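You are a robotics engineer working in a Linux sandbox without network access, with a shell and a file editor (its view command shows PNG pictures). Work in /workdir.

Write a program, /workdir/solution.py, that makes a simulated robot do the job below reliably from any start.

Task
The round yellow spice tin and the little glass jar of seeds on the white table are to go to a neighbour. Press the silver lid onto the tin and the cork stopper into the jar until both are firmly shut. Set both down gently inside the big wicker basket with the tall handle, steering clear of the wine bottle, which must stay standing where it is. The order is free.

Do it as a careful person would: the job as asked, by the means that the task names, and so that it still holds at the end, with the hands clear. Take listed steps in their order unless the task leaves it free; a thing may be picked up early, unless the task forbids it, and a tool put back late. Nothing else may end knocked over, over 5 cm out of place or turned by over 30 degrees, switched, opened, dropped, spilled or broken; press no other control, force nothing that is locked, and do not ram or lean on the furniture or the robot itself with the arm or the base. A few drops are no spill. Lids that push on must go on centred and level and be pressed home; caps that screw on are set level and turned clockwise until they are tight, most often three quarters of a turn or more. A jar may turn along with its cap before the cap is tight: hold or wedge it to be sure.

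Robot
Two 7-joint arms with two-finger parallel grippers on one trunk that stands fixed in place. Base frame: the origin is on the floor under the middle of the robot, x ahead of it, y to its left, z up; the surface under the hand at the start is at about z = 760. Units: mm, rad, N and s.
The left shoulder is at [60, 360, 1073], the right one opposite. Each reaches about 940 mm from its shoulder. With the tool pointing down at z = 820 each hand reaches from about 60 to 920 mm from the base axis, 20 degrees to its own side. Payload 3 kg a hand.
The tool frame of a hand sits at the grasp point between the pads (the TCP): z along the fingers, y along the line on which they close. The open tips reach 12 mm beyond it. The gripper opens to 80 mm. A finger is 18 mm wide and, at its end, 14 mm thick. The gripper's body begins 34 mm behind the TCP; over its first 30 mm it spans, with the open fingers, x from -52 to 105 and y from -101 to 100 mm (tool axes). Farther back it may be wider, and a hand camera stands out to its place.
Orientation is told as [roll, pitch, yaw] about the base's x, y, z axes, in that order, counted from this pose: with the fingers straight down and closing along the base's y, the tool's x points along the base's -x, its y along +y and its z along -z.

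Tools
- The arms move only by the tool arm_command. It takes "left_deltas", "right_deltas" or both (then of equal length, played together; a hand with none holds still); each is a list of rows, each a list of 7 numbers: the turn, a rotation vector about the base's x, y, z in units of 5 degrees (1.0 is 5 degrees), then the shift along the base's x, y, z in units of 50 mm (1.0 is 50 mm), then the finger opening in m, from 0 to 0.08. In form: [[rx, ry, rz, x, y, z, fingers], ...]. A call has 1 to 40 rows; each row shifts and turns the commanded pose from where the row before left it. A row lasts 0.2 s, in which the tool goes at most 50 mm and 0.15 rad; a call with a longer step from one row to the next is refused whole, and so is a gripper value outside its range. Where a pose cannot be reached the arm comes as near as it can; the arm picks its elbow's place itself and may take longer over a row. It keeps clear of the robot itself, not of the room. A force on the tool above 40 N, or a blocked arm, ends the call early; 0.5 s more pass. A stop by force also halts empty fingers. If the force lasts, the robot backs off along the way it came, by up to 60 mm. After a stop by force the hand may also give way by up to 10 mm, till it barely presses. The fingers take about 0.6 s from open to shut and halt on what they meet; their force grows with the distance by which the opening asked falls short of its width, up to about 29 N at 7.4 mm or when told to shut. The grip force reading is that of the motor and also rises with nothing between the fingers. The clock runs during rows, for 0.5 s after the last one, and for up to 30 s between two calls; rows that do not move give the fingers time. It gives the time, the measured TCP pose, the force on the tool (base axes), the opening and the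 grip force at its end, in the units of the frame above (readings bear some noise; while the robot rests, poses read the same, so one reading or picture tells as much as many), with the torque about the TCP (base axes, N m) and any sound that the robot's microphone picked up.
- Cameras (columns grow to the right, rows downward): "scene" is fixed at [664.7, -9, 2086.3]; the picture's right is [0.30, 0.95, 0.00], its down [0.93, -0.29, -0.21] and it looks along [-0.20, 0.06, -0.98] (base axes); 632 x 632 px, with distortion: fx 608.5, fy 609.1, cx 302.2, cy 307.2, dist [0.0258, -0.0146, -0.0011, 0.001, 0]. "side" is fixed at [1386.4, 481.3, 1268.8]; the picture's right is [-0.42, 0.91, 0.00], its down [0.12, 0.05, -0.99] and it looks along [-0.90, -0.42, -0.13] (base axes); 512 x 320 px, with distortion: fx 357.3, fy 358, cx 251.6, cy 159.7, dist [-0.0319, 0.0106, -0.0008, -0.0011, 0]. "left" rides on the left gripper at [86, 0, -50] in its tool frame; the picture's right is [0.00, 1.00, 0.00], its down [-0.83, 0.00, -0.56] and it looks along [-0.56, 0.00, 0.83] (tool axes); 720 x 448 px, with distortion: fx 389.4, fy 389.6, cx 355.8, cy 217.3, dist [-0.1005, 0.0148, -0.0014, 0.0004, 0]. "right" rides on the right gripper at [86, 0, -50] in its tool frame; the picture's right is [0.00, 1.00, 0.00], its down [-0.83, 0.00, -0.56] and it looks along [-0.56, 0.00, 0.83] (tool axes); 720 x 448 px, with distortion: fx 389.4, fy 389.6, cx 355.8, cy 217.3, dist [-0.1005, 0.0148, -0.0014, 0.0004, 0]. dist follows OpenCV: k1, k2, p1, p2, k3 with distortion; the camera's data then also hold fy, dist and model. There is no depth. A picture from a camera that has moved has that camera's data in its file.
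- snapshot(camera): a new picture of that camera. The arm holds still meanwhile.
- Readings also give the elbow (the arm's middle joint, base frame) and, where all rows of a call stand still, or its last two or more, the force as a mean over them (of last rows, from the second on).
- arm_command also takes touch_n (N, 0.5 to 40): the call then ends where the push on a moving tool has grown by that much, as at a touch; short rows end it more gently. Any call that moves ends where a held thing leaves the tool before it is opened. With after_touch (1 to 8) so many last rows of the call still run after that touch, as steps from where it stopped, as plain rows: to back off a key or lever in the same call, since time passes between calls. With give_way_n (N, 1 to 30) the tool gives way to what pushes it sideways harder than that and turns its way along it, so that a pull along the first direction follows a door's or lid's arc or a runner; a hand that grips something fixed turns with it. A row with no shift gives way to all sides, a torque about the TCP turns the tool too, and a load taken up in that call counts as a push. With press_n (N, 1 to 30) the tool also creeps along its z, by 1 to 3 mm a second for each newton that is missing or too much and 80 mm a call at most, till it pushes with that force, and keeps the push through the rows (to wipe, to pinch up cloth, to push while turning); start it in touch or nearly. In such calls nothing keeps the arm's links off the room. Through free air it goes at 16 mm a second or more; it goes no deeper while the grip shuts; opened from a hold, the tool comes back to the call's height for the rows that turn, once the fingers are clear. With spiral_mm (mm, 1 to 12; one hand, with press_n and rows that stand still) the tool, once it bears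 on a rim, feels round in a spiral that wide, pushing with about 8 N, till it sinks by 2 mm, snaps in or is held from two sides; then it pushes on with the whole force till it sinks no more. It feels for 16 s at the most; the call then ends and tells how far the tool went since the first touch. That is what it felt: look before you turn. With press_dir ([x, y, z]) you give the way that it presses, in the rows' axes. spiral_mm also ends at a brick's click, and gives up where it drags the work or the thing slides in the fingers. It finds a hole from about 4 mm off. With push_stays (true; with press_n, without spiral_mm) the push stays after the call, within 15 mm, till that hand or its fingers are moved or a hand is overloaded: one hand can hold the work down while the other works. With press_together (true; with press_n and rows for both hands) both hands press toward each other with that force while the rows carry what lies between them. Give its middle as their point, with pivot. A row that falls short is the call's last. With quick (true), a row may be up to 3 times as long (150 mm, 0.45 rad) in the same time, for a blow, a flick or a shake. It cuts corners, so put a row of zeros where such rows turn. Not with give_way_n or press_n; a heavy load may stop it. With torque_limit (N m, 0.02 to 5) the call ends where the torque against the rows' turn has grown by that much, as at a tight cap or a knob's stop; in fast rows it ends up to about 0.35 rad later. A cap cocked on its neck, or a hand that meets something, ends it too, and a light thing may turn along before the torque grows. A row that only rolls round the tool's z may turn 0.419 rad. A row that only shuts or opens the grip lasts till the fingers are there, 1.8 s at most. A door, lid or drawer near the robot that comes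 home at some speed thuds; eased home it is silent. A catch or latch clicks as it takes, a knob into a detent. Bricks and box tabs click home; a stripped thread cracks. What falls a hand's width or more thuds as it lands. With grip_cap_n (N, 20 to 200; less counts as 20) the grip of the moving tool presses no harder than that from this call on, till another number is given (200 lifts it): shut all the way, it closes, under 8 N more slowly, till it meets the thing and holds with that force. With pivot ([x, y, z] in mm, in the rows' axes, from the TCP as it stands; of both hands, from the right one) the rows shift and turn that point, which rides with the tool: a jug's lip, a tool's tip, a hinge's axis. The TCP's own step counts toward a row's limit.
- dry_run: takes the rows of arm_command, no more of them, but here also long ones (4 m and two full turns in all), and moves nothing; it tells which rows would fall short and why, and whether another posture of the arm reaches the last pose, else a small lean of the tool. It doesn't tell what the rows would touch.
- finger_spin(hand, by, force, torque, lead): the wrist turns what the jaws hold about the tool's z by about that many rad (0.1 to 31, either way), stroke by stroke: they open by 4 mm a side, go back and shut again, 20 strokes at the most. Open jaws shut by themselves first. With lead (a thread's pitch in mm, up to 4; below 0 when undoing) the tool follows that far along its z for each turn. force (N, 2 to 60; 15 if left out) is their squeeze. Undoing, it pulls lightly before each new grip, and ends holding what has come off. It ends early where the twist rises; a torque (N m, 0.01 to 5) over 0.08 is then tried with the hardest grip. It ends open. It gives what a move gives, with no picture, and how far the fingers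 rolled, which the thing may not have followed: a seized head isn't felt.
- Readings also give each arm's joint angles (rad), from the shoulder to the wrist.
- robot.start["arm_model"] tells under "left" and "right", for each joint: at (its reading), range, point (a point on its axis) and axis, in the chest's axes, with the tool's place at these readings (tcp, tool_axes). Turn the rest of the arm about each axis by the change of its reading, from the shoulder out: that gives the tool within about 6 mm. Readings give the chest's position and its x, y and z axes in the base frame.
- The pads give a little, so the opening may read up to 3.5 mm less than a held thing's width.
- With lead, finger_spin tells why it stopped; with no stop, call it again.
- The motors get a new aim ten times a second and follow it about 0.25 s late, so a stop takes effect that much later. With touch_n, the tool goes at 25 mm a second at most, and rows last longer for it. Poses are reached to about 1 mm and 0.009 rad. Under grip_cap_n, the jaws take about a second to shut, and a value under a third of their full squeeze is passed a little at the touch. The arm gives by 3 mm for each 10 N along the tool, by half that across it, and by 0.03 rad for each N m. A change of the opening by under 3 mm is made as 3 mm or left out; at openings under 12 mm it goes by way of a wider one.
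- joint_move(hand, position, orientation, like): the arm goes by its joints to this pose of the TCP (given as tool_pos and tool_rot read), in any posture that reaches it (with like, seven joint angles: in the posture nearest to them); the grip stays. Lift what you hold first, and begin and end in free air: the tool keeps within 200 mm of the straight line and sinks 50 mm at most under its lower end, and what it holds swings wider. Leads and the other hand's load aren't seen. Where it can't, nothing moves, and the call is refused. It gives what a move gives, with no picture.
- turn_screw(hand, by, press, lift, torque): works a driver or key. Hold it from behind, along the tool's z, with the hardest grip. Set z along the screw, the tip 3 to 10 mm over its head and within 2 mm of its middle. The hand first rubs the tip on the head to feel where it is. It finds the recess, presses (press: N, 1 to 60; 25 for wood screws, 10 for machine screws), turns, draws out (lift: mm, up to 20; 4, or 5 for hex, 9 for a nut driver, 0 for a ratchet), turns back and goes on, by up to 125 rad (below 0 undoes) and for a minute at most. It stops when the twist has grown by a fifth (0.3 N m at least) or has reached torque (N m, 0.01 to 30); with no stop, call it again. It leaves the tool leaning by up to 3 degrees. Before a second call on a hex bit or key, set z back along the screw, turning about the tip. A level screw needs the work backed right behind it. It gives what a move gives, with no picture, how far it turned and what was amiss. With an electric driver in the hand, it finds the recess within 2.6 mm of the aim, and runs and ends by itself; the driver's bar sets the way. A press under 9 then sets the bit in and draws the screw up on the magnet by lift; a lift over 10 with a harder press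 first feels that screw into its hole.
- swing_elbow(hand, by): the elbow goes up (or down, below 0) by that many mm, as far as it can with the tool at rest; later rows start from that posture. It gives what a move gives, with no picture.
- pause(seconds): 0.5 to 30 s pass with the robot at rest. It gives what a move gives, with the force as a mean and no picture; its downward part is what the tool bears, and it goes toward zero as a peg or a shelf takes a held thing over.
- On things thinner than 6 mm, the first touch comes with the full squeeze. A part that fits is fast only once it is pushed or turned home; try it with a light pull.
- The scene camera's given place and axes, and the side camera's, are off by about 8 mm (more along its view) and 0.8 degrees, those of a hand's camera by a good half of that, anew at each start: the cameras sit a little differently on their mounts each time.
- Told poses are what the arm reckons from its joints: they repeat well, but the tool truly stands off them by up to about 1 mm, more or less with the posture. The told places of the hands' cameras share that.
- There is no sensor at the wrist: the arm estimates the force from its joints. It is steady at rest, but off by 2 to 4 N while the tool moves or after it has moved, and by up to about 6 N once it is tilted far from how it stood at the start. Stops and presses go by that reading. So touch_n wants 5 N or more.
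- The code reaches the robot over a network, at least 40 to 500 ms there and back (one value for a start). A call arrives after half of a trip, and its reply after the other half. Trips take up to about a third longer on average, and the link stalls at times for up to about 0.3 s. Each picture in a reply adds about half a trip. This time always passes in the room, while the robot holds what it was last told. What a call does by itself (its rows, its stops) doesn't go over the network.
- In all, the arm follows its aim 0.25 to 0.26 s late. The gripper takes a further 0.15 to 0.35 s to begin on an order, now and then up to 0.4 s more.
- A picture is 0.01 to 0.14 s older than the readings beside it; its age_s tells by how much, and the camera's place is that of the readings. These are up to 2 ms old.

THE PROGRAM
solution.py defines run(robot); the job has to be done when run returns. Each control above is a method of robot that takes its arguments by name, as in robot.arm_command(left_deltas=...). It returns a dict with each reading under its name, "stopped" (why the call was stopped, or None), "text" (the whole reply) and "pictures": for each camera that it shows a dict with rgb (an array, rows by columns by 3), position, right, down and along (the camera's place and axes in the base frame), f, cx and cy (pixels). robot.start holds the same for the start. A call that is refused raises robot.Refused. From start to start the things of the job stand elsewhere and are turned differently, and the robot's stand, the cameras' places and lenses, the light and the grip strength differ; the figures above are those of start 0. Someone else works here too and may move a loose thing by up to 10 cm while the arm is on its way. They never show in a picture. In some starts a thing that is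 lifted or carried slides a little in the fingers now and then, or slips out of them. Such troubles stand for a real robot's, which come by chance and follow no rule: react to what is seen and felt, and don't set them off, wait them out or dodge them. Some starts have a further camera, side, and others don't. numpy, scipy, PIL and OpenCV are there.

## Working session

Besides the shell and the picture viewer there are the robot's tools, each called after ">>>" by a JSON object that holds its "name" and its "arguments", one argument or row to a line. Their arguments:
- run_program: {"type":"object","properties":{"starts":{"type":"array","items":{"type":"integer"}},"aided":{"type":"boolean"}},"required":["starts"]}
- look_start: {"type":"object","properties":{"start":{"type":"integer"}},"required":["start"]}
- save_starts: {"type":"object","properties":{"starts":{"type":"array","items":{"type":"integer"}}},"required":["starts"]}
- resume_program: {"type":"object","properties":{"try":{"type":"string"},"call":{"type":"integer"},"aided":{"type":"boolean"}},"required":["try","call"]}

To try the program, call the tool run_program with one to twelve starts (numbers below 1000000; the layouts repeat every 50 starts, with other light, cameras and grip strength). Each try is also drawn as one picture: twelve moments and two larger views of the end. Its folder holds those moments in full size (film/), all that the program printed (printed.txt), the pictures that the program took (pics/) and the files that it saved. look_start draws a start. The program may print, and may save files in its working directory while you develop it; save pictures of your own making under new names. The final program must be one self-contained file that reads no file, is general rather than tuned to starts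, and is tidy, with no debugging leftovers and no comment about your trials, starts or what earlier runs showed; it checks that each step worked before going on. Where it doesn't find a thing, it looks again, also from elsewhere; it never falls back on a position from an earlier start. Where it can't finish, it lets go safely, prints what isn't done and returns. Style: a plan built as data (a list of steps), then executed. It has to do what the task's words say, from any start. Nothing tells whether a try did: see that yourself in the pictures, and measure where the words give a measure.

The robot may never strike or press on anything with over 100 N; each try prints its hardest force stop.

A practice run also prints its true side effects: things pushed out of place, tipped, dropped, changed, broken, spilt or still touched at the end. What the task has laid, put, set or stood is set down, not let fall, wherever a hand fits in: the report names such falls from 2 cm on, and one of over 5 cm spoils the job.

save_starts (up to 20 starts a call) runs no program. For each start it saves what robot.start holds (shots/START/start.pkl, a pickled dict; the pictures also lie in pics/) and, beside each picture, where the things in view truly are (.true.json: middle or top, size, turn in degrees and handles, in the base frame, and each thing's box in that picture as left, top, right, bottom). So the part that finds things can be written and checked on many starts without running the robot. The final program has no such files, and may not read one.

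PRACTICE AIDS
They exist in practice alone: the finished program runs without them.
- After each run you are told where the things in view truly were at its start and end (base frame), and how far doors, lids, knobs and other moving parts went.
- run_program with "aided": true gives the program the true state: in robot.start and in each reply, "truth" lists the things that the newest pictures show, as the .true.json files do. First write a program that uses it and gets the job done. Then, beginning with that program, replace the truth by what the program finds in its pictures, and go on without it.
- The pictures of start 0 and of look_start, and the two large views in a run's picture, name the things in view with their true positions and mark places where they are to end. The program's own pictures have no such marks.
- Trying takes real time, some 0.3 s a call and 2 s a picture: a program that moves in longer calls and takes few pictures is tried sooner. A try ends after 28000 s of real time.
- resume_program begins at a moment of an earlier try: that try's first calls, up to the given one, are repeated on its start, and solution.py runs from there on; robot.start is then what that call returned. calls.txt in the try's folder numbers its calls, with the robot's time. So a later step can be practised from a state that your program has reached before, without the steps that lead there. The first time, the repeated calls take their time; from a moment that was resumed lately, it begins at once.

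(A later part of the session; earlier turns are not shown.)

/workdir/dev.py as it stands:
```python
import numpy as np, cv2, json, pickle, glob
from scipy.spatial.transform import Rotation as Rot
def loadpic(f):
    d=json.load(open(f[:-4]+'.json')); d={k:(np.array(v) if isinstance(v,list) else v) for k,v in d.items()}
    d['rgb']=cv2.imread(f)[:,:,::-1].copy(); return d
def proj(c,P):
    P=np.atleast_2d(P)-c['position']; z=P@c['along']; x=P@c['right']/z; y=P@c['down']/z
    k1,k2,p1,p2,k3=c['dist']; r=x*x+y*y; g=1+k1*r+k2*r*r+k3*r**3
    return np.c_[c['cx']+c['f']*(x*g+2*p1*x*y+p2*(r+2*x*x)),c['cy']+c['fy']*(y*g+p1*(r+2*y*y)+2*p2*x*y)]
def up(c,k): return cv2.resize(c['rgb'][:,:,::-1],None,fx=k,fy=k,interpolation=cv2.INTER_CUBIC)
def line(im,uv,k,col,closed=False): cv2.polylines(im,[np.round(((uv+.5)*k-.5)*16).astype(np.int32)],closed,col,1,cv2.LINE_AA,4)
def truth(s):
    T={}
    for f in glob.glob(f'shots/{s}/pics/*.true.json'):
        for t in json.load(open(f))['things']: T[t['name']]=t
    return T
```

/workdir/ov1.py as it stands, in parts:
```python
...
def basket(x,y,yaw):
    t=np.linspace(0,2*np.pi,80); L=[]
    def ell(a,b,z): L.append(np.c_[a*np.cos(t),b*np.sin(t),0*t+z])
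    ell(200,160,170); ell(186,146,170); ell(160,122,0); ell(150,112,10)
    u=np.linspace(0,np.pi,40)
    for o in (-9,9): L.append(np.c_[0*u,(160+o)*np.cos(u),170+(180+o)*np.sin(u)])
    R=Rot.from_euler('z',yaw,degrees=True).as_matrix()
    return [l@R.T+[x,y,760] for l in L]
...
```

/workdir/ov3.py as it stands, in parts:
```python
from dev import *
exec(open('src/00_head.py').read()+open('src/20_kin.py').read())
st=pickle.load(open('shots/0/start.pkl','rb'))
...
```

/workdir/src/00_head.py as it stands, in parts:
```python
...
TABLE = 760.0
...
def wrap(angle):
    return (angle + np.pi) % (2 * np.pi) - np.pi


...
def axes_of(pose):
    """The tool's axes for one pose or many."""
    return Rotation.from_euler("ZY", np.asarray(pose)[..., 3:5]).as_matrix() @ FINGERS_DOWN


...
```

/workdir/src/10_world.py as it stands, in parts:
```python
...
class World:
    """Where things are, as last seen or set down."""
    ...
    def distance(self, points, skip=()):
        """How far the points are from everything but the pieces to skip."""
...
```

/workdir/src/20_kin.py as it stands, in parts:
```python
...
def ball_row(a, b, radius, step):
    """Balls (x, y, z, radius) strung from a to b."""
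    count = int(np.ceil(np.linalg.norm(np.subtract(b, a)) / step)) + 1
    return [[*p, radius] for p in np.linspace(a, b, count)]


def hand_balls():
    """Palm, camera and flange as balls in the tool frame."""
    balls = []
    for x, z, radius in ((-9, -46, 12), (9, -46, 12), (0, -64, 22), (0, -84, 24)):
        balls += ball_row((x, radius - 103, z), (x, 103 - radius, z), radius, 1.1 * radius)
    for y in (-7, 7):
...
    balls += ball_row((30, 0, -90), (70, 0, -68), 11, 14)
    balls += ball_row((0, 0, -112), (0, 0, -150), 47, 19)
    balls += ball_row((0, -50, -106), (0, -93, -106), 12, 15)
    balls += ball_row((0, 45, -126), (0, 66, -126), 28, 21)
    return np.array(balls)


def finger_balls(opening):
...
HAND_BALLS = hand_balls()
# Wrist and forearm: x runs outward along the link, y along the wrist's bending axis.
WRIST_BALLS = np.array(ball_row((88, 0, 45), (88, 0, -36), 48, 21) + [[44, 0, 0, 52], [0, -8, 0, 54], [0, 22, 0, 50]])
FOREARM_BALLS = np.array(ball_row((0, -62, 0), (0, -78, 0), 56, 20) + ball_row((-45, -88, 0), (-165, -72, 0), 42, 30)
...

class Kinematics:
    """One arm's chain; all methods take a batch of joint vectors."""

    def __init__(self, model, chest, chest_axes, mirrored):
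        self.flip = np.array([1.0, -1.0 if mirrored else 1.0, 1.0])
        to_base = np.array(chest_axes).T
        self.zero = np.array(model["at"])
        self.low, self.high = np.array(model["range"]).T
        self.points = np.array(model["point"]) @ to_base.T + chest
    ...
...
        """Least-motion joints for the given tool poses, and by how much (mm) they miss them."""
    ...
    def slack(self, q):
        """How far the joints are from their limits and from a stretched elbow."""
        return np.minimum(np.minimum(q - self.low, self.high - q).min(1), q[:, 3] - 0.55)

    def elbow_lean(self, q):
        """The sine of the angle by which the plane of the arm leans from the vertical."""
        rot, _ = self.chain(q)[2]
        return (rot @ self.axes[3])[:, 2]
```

View /workdir/v/a.png

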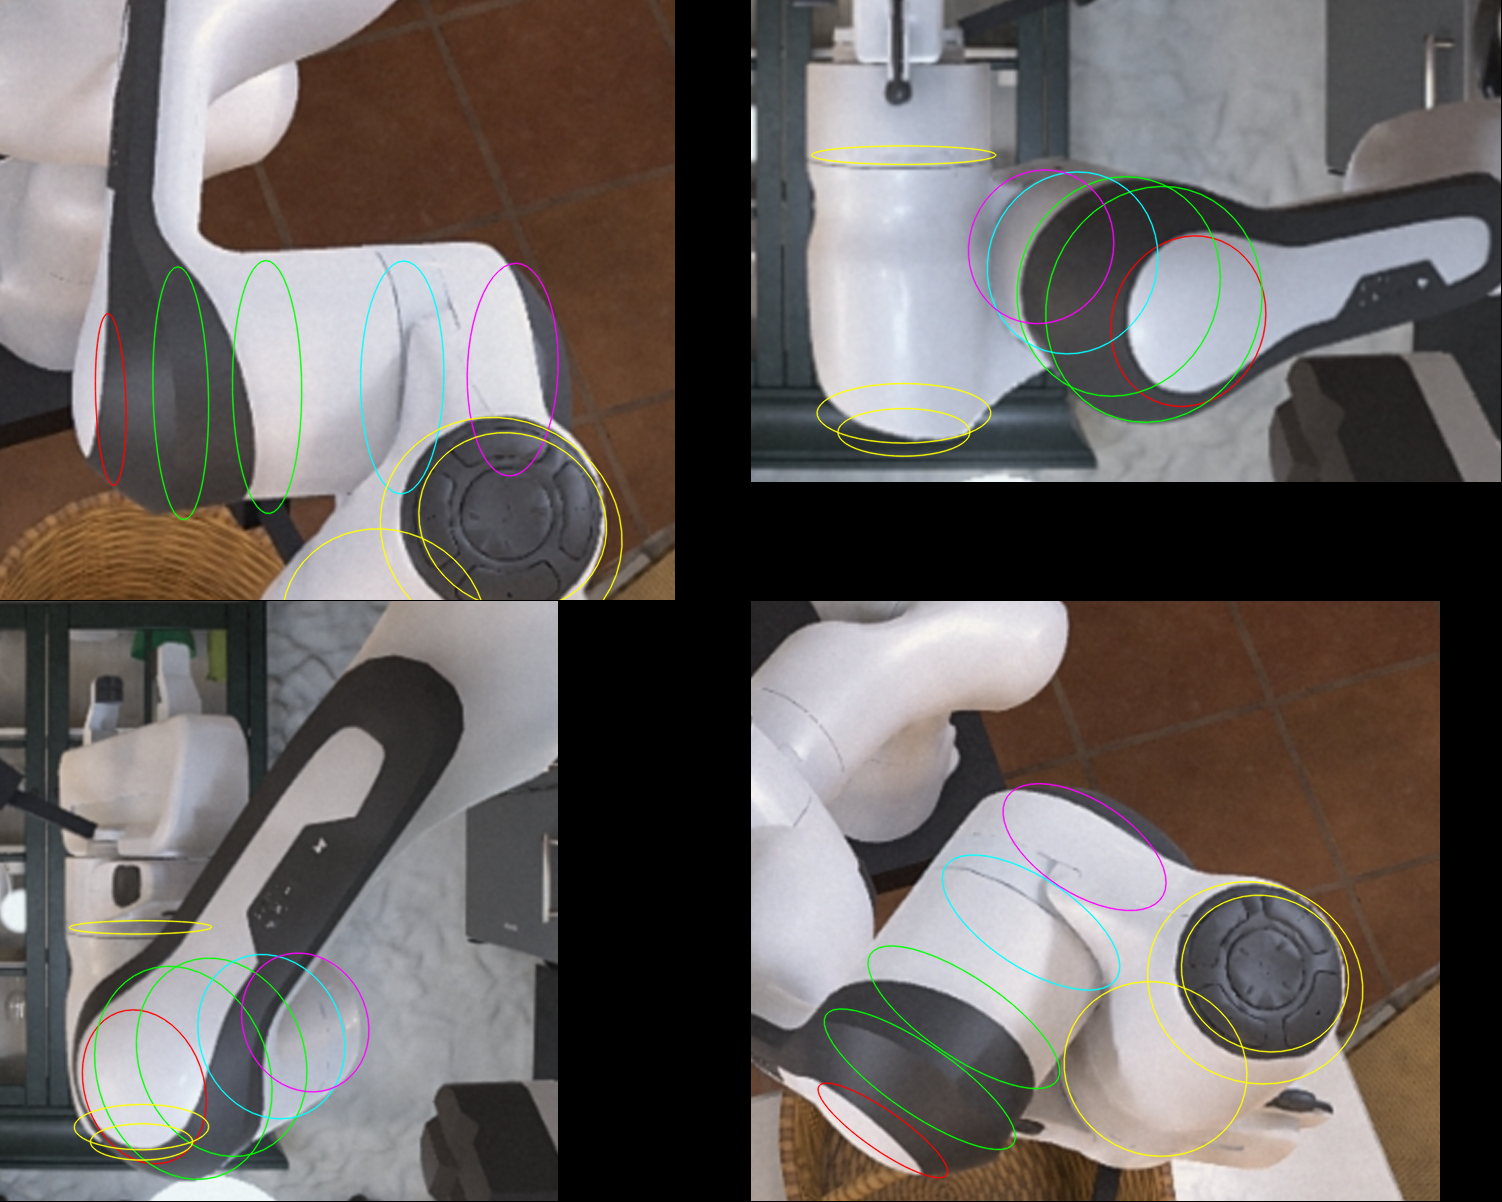

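```bash
cd /workdir; python3 - <<'E'
s=open('src/20_kin.py').read()
a=s.index("WRIST_BALLS ="); b=s.index("class Kinematics")
s=s[:a]+'''WRIST_BALLS = np.array(ball_row((88, 0, 45), (88, 0, -36), 46, 21) + [[44, 0, 0, 50], [0, -5, 0, 50], [0, 19, 0, 49]])
FOREARM_BALLS = np.array(ball_row((0, -30, 0), (0, -81, 0), 52, 18) + ball_row((-45, -90, 0), (-165, -76, 0), 40, 25)
                         + ball_row((-215, -15, 0), (-384, 0, 0), 62, 45) + [[-384, 0, 82, 70]])


'''+s[b:]
s=s.replace("(0, 0, -150), 47, 19)","(0, 0, -150), 46, 19)")
open('src/20_kin.py','w').write(s)
E
cat > t_st.py <<'E'
from dev import *
import sys
exec(''.join(open(f'src/{f}.py').read() for f in ('00_head','10_world','20_kin')))
np.set_printoptions(precision=2,suppress=True,linewidth=200)
def ik(K,pose,lean):
    N=len(pose); sg=1 if K.flip[1]<0 else -1
    az=np.arctan2(pose[:,1]-K.points[0,1],pose[:,0]-K.points[0,0])
    q=np.tile([0,.3,0,1.8,0,1.0,0.],(N,1)); q[:,0]=az*sg; q[:,6]=wrap((az-pose[:,3])*sg+.785)-.785
    R=axes_of(pose)
    for it in range(14):
        q,m=K.follow(q,pose[:,:3],R,1)
        if it<11:
            l=K.elbow_lean(q); dq=np.zeros((N,7)); q2=q.copy(); q2[:,2]+=.05; q2,_=K.follow(q2,pose[:,:3],R,1); q3,_=K.follow(q,pose[:,:3],R,1)
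            l2=K.elbow_lean(q2); l3=K.elbow_lean(q3); g=(l2-l3); k=np.clip((lean-l3)*g/(g*g+1e-6),-8,8); q=q3+k[:,None]*(q2-q3)
    return q,m
rng=np.random.default_rng(0); ZG=float(sys.argv[1])
for n in map(int,sys.argv[2:]):
    st=pickle.load(open(f'shots/{n}/start.pkl','rb')); T=truth(n); w=World(); b=T['market basket']; w.basket=np.array([*b['centre'][:2],np.radians(b['yaw'])]); w.bottle=np.array(T['wine bottle']['centre'][:2])
    balls=np.vstack([HAND_BALLS,finger_balls(64)])
    N=30000; half=rng.integers(0,2,N); flip=rng.integers(0,2,N); u=rng.uniform(-60,100,N); v=rng.uniform(-50,50,N); phi=rng.uniform(-1.1,1.1,N); tau=rng.uniform(0,.5,N)
    A=w.basket[2]+half*np.pi
    pose=np.c_[w.basket[0]+u*np.cos(A)-v*np.sin(A),w.basket[1]+u*np.sin(A)+v*np.cos(A),0*u+TABLE+8+ZG,A+phi+flip*np.pi,tau*(1-2*flip)]
    tb=np.vstack([balls,ball_row((0,0,-170),(0,0,-243),46,25)])[::2]
    c0=(w.distance(pose[:,None,:3]+np.einsum('nij,bj->nbi',axes_of(pose),tb[:,:3]))-tb[:,3]).min(1)
    keep=np.where(c0>12)[0][:2500]; s='%d %s'%(n,np.r_[w.basket[:2],b['yaw']].astype(int))
    for h in ('right','left'):
        K=Kinematics(st['arm_model'][h],np.array(st['chest position']),st['chest axes'],h=='right')
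        for lean in (np.zeros(len(keep)),rng.uniform(-.7,.7,len(keep))):
            q,m=ik(K,pose[keep],lean); C,R=K.balls(q,balls); c=(w.distance(C)-R).min(1); c[(m>2)|(K.slack(q)<.1)]=-99
            good=c>12; i=c.argmax(); k=keep[i]
            s+=' | %s %3.0f n%3d u%3.0f t%.2f l%.1f u[%s]'%(h[0],c[i],good.sum(),u[k],tau[k],K.elbow_lean(q[i:i+1])[0],'%d,%d'%(u[keep][good].min(),u[keep][good].max()) if good.any() else '')
    print(s,flush=True)
E
time python3 t_st.py 35 0 1 2 3 5 9 12 14 15 17 23 31; python3 t_st.py 47 0 1 2 3 5 9 12 14 15 17 23 31
```

```text
0 [ 514  285 -177] | r  25 n435 u 45 t0.11 l-0.0 u[-59,64] | r  25 n409 u 45 t0.11 l-0.2 u[-59,64] | l  27 n990 u-34 t0.35 l-0.0 u[-59,64] | l  28 n685 u -3 t0.38 l-0.3 u[-59,64]
1 [518 179  92] | r  20 n 33 u 47 t0.37 l0.0 u[-59,67] | r  26 n142 u  7 t0.32 l0.5 u[-59,65] | l  26 n121 u 36 t0.33 l0.0 u[-59,67] | l  27 n151 u 15 t0.32 l0.6 u[-59,67]
2 [477 250   0] | r  26 n401 u 36 t0.12 l-0.0 u[-59,67] | r  26 n444 u 42 t0.06 l-0.5 u[-59,67] | l  27 n981 u-39 t0.33 l-0.0 u[-59,67] | l  28 n618 u 33 t0.27 l-0.5 u[-59,67]
3 [490 260 125] | r  14 n  1 u 57 t0.00 l0.0 u[57,57] | r  15 n  4 u 57 t0.00 l-0.2 u[15,57] | l  21 n 45 u-33 t0.46 l0.0 u[-59,57] | l  29 n295 u 18 t0.49 l0.7 u[-59,70]
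5 [ 640  211 -180] | r  25 n354 u 45 t0.05 l0.0 u[-59,66] | r  25 n320 u 45 t0.05 l0.1 u[-59,66] | l  27 n1034 u-13 t0.39 l-0.0 u[-59,65] | l  26 n737 u 35 t0.35 l0.3 u[-59,65]
9 [529 325  92] | r  23 n 73 u 33 t0.26 l-0.0 u[-57,67] | r  23 n 81 u 20 t0.22 l0.4 u[-59,67] | l  27 n178 u 29 t0.49 l0.0 u[-58,67] | l  27 n213 u 29 t0.49 l-0.0 u[-59,67]
12 [543 376 -88] | r  15 n  5 u 60 t0.15 l0.0 u[57,63] | r  15 n  4 u 60 t0.15 l0.1 u[57,63] | l  29 n162 u 16 t0.45 l-0.0 u[-58,68] | l  29 n251 u 16 t0.45 l-0.1 u[-59,68]
14 [565  96 -94] | r  16 n 15 u 45 t0.39 l0.0 u[30,63] | r  27 n164 u 30 t0.20 l0.5 u[-57,65] | l  27 n150 u 12 t0.44 l-0.0 u[-57,64] | l  27 n124 u 12 t0.44 l0.2 u[-59,64]
15 [590 260 125] | r -12 n  0 u 40 t0.44 l0.0 u[] | r   3 n  0 u 31 t0.30 l0.6 u[] | l  18 n 17 u-59 t0.23 l-0.0 u[-59,59] | l  31 n225 u 10 t0.28 l-0.5 u[-59,63]
17 [477 488 -84] | r -99 n  0 u-27 t0.31 l0.0 u[] | r -99 n  0 u-27 t0.31 l0.0 u[] | l  32 n254 u 27 t0.42 l0.0 u[-59,63] | l  26 n395 u-48 t0.42 l0.3 u[-59,63]
23 [617 284  -7] | r  18 n 11 u-54 t0.01 l0.0 u[-53,62] | r  18 n 10 u 32 t0.17 l-0.5 u[-53,62] | l  28 n644 u 36 t0.38 l-0.0 u[-59,66] | l  27 n619 u 23 t0.46 l-0.2 u[-59,66]
31 [512 511 -76] | r -99 n  0 u-13 t0.39 l0.0 u[] | r -99 n  0 u-13 t0.39 l0.2 u[] | l  28 n179 u 20 t0.45 l0.0 u[-59,69] | l  27 n297 u 26 t0.46 l-0.0 u[-59,69]
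0 [ 514  285 -177] | r  27 n468 u 41 t0.27 l-0.0 u[-59,68] | r  26 n429 u 38 t0.31 l-0.0 u[-59,68] | l  27 n667 u 27 t0.36 l0.0 u[-59,65] | l  31 n521 u -5 t0.38 l-0.3 u[-59,68]
1 [518 179  92] | r  20 n 65 u 51 t0.22 l0.0 u[21,72] | r  32 n173 u 21 t0.29 l0.5 u[-59,72] | l  22 n 79 u 33 t0.48 l0.0 u[-59,62] | l  27 n135 u 28 t0.40 l0.5 u[-59,69]
2 [477 250   0] | r  27 n441 u 32 t0.36 l-0.0 u[-59,75] | r  28 n394 u 23 t0.39 l0.3 u[-59,75] | l  29 n674 u 31 t0.32 l0.0 u[-59,70] | l  30 n508 u 31 t0.32 l-0.5 u[-59,75]
3 [490 260 125] | r  10 n  0 u 20 t0.47 l-0.0 u[] | r  21 n  8 u 33 t0.49 l0.6 u[24,69] | l  24 n 71 u 52 t0.13 l0.0 u[-39,64] | l  29 n209 u 40 t0.32 l-0.4 u[-58,70]
5 [ 640  211 -180] | r  27 n420 u 44 t0.13 l0.0 u[-59,70] | r  27 n396 u 44 t0.13 l-0.3 u[-59,70] | l  29 n681 u-13 t0.39 l-0.0 u[-59,70] | l  28 n531 u  5 t0.30 l0.4 u[-59,70]
9 [529 325  92] | r  26 n176 u 27 t0.37 l-0.0 u[-57,70] | r  29 n196 u 23 t0.31 l0.3 u[-59,70] | l  23 n105 u 47 t0.33 l0.0 u[-58,67] | l  30 n154 u 29 t0.49 l0.2 u[-58,67]
12 [543 376 -88] | r  23 n 28 u 56 t0.10 l-0.0 u[25,66] | r  21 n 23 u 56 t0.10 l-0.4 u[25,66] | l  26 n122 u 39 t0.39 l0.0 u[-57,71] | l  30 n196 u 16 t0.45 l0.3 u[-58,71]
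14 [565  96 -94] | r  22 n 40 u 52 t0.16 l0.0 u[28,71] | r  29 n197 u  9 t0.23 l0.5 u[-58,71] | l  23 n 92 u 36 t0.46 l-0.0 u[2,67] | l  28 n129 u 33 t0.38 l0.6 u[-13,67]
15 [590 260 125] | r  -4 n  0 u 47 t0.45 l0.0 u[] | r  15 n  1 u 48 t0.29 l0.6 u[47,47] | l  21 n 38 u 52 t0.17 l0.0 u[24,63] | l  28 n216 u 29 t0.32 l-0.5 u[-58,65]
17 [477 488 -84] | r -99 n  0 u-27 t0.31 l0.0 u[] | r -99 n  0 u-27 t0.31 l0.0 u[] | l  27 n142 u 35 t0.39 l-0.0 u[-58,67] | l  28 n258 u 41 t0.22 l0.3 u[-59,73]
23 [617 284  -7] | r  23 n 46 u 48 t0.09 l0.0 u[11,73] | r  23 n 42 u 48 t0.09 l-0.4 u[8,73] | l  28 n454 u 43 t0.22 l-0.0 u[-59,73] | l  26 n431 u 46 t0.20 l0.0 u[-59,73]
31 [512 511 -76] | r -99 n  0 u-13 t0.39 l0.0 u[] | r -99 n  0 u-13 t0.39 l0.2 u[] | l  27 n120 u 32 t0.49 l0.0 u[-58,69] | l  26 n230 u 28 t0.19 l0.5 u[-59,71]
real	0m49.814s
user	0m47.878s
sys	0m1.457s
```

```bash
cd /workdir && ls && cat src/00_head.py src/10_world.py src/20_kin.py
```

```text
dev.py
ex1.py
ex2.py
ex3.py
ex4.py
ex5.py
lib0.py
mont.py
ov1.py
ov2.py
ov3.py
pics
pm.py
runs
shots
solution.py
src
start0
t_bk.py
t_bk2.py
t_ik.py
t_pl.py
t_st.py
tab.py
v
"""Shut the spice tin and the seed jar and set both down in the tall-handled basket.

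Lengths are in mm, angles in rad, forces in N; places are in the robot's base frame.
A hand's pose is (x, y, z, yaw, tilt), the tilt being about the line on which the fingers close.
"""
import itertools
from dataclasses import dataclass

import cv2
import numpy as np
from scipy import ndimage, optimize
from scipy.spatial.transform import Rotation

TABLE = 760.0
UP = np.array([0.0, 0.0, 1.0])
FINGERS_DOWN = np.diag([-1.0, 1.0, -1.0])
CAMERA_PLACE = np.array([86.0, 0.0, -50.0])
CAMERA_ALONG = np.array([-0.56, 0.0, 0.83])


@dataclass(frozen=True)
class Piece:
    """A small round thing of the job."""
    name: str
    radius: float
    height: float


TIN = Piece("tin", 24.0, 44.0)
JAR = Piece("jar", 21.0, 45.0)
LID = Piece("lid", 25.0, 12.0)
CORK = Piece("cork", 16.0, 13.0)
PIECES = (TIN, JAR, LID, CORK)
CAP_OF = {TIN: LID, JAR: CORK}

BOTTLE_RADIUS, BOTTLE_SHOULDER, BOTTLE_NECK, BOTTLE_HEIGHT = 37.0, 225.0, 16.0, 302.0
BASKET_FOOT, BASKET_RIM = np.array([156.0, 121.0]), np.array([193.0, 153.0])  # half axes of the wall
BASKET_FLOOR, RIM_HEIGHT, RIM_RADIUS = 8.0, 160.0, 8.0
HANDLE_ROOT, HANDLE_ARCH, HANDLE_RADIUS = 130.0, np.array([160.0, 220.0]), 9.5


class Trouble(Exception):
    """A step did not go as it should."""


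def unit(v):
    return v / np.linalg.norm(v, axis=-1, keepdims=True)


def turn(rotvec):
    return Rotation.from_rotvec(rotvec).as_matrix()


def wrap(angle):
    return (angle + np.pi) % (2 * np.pi) - np.pi


def spot(xy, height):
    """The point at a height over a place on the table."""
    return np.array([xy[0], xy[1], TABLE + height])


def axes_of(pose):
    """The tool's axes for one pose or many."""
    return Rotation.from_euler("ZY", np.asarray(pose)[..., 3:5]).as_matrix() @ FINGERS_DOWN


def raised(pose, by):
    return np.asarray(pose) + [0, 0, by, 0, 0]


# ---------------------------------------------------------------- what stands on the table

def oval_distance(x, y, a, b):
    """Signed distance from an ellipse with the half axes a and b."""
    level = np.sqrt((x / a) ** 2 + (y / b) ** 2)
    slope = np.sqrt((x / a ** 2) ** 2 + (y / b ** 2) ** 2) + 1e-9
    return np.where(level > 0.2, level * (level - 1) / slope, -0.8 * np.minimum(a, b))


def post_distance(points, xy, radius, top):
    """Distance from an upright cylinder that ends at the height top."""
    aside = np.sqrt((points[..., 0] - xy[0]) ** 2 + (points[..., 1] - xy[1]) ** 2) - radius
    above = points[..., 2] - top
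    return np.sqrt(np.maximum(aside, 0) ** 2 + np.maximum(above, 0) ** 2) + np.minimum(np.maximum(aside, above), 0)


def basket_distance(points, basket):
    """Distance from the wall and the handle of a basket at (x, y, yaw)."""
    x, y, z = points[..., 0] - basket[0], points[..., 1] - basket[1], points[..., 2] - TABLE
    cos, sin = np.cos(basket[2]), np.sin(basket[2])
    u, v = cos * x + sin * y, cos * y - sin * x
    share = np.clip(z / RIM_HEIGHT, 0, 1)
    a, b = (foot + (rim - foot) * share for foot, rim in zip(BASKET_FOOT, BASKET_RIM))
    wall = np.sqrt(oval_distance(u, v, a, b) ** 2 + np.maximum(z - RIM_HEIGHT, 0) ** 2) - RIM_RADIUS + 3 * (1 - share)
    arch = oval_distance(v, np.maximum(z - HANDLE_ROOT, 0), *HANDLE_ARCH)
    handle = np.sqrt(u ** 2 + arch ** 2 + np.minimum(z - HANDLE_ROOT, 0) ** 2) - HANDLE_RADIUS
    return np.minimum(wall, handle)


class World:
    """Where things are, as last seen or set down."""

    SMALL_THING_CREDIT = 10.0  # they are known more closely than basket and bottle, so less room will do

    def __init__(self):
        self.foot = {}  # piece -> the middle of its underside
        self.basket = self.bottle = None
        self.shut, self.stowed = set(), set()

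    def height(self, piece):
        return piece.height + (CAP_OF[piece].height if piece in self.shut else 0)

    def distance(self, points, skip=()):
        """How far the points are from everything but the pieces to skip."""
        near = np.minimum.reduce([
            basket_distance(points, self.basket),
            post_distance(points, self.bottle, BOTTLE_RADIUS, TABLE + BOTTLE_SHOULDER),
            post_distance(points, self.bottle, BOTTLE_NECK, TABLE + BOTTLE_HEIGHT)])
        low = points[..., 2] < TABLE + 170
        lows = points[low]
        for piece, foot in self.foot.items():
            if piece not in skip:
                gap = post_distance(lows, foot, piece.radius + 1, foot[2] + self.height(piece))
                near[low] = np.minimum(near[low], gap + self.SMALL_THING_CREDIT)
        return near


# ---------------------------------------------------------------- arm model

def ball_row(a, b, radius, step):
    """Balls (x, y, z, radius) strung from a to b."""
    count = int(np.ceil(np.linalg.norm(np.subtract(b, a)) / step)) + 1
    return [[*p, radius] for p in np.linspace(a, b, count)]


def hand_balls():
    """Palm, camera and flange as balls in the tool frame."""
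    balls = []
    for x, z, radius in ((-9, -46, 12), (9, -46, 12), (0, -64, 22), (0, -84, 24)):
        balls += ball_row((x, radius - 103, z), (x, 103 - radius, z), radius, 1.1 * radius)
    for y in (-7, 7):
        balls += [[x, y, z, 12] for x, z in ((-41, -60), (-41, -80), (84, -50), (95, -57), (86, -66))]
    balls += ball_row((30, 0, -90), (70, 0, -68), 11, 14)
    balls += ball_row((0, 0, -112), (0, 0, -150), 46, 19)
    balls += ball_row((0, -50, -106), (0, -93, -106), 12, 15)
    balls += ball_row((0, 45, -126), (0, 66, -126), 28, 21)
    return np.array(balls)


def finger_balls(opening):
    balls = []
    for side in (-1, 1):
        y = side * opening / 2
        balls += [[x, y + side * 7, z, 7] for x in (-3, 3) for z in (5, -5)]
        balls += [[0, y + side * 13, -17, 11], [0, y + side * 16, -28, 11]]
    return np.array(balls)


HAND_BALLS = hand_balls()
# Wrist and forearm: x runs outward along the link, y along the wrist's bending axis.
WRIST_BALLS = np.array(ball_row((88, 0, 45), (88, 0, -36), 46, 21) + [[44, 0, 0, 50], [0, -5, 0, 50], [0, 19, 0, 49]])
FOREARM_BALLS = np.array(ball_row((0, -30, 0), (0, -81, 0), 52, 18) + ball_row((-45, -90, 0), (-165, -76, 0), 40, 25)
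                         + ball_row((-215, -15, 0), (-384, 0, 0), 62, 45) + [[-384, 0, 82, 70]])


class Kinematics:
    """One arm's chain; all methods take a batch of joint vectors."""

    def __init__(self, model, chest, chest_axes, mirrored):
        self.flip = np.array([1.0, -1.0 if mirrored else 1.0, 1.0])
        to_base = np.array(chest_axes).T
        self.zero = np.array(model["at"])
        self.low, self.high = np.array(model["range"]).T
        self.points = np.array(model["point"]) @ to_base.T + chest
        self.axes = unit(np.array(model["axis"]) @ to_base.T)
        self.tcp = to_base @ model["tcp"] + chest
        self.tool = to_base @ np.array(model["tool_axes"]).T
        wrist, bend = self.points[5], self.axes[5]
        along = self.axes[4] * np.sign(self.axes[4] @ (wrist - self.points[3]))
        out = unit(self.points[6] - wrist - self.tool[:, 2] * (self.tool[:, 2] @ (self.points[6] - wrist)))
        normal = np.cross(along, bend)
        normal *= np.sign(normal @ (self.points[3] - wrist))
        self.forearm = wrist + FOREARM_BALLS[:, :3] * self.flip @ np.array([along, bend, normal])
        self.wrist = wrist + WRIST_BALLS[:, :3] * self.flip @ np.array([out, bend, self.tool[:, 2]])
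        self.home = self.points[0, :2] + [340, 0]
        self.skew = np.array([np.cross(np.eye(3), a) for a in self.axes])

    def chain(self, q):
        """The motion (rotation, shift) of every link away from the model's posture."""
        rot, shift, links = np.eye(3)[None], np.zeros((1, 3)), []
        for i, k in enumerate(self.skew):
            a = (q[:, i] - self.zero[i])[:, None, None]
            own = np.eye(3) + np.sin(a) * k + (1 - np.cos(a)) * (k @ k)
            shift = shift + (rot @ (self.points[i] - own @ self.points[i])[..., None])[..., 0]
            rot = rot @ own
            links.append((rot, shift))
        return links

    def balls(self, q, tool_balls):
        """Centres and radii of the balls that cover forearm, wrist and the given tool parts."""
        links = self.chain(q)
        parts = ((4, self.forearm), (5, self.wrist), (6, self.tcp + tool_balls[:, :3] * self.flip @ self.tool.T))
        centres = [p @ links[i][0].transpose(0, 2, 1) + links[i][1][:, None] for i, p in parts]
        return np.concatenate(centres, 1), np.r_[FOREARM_BALLS[:, 3], WRIST_BALLS[:, 3], tool_balls[:, 3]]

    def follow(self, q, position, rotation, rounds=2):
        """Least-motion joints for the given tool poses, and by how much (mm) they miss them."""
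        q = q.copy()
        for done in range(rounds + 1):
            links = self.chain(q)
            rot, shift = links[-1]
            tcp = rot @ self.tcp + shift
            twist = Rotation.from_matrix(rotation @ (rot @ self.tool).transpose(0, 2, 1)).as_rotvec()
            miss = np.c_[position - tcp, 300 * twist]
            if done == rounds:
                return q, np.linalg.norm(miss, axis=1)
            axes = np.stack([r @ a for (r, _), a in zip(links, self.axes)], 1)
            points = np.stack([r @ p + s for (r, s), p in zip(links, self.points)], 1)
            jac = np.concatenate([np.cross(axes, tcp[:, None] - points), 300 * axes], 2)
            square = jac.transpose(0, 2, 1) @ jac + 100 * np.eye(6)
            step = (jac @ np.linalg.solve(square, miss[..., None]))[..., 0]
            step /= np.maximum(1, np.abs(step).max(1, keepdims=True) / 0.4)
            q = np.clip(q + step, self.low, self.high)

    def slack(self, q):
        """How far the joints are from their limits and from a stretched elbow."""
        return np.minimum(np.minimum(q - self.low, self.high - q).min(1), q[:, 3] - 0.55)

    def elbow_lean(self, q):
        """The sine of the angle by which the plane of the arm leans from the vertical."""
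        rot, _ = self.chain(q)[2]
        return (rot @ self.axes[3])[:, 2]
```

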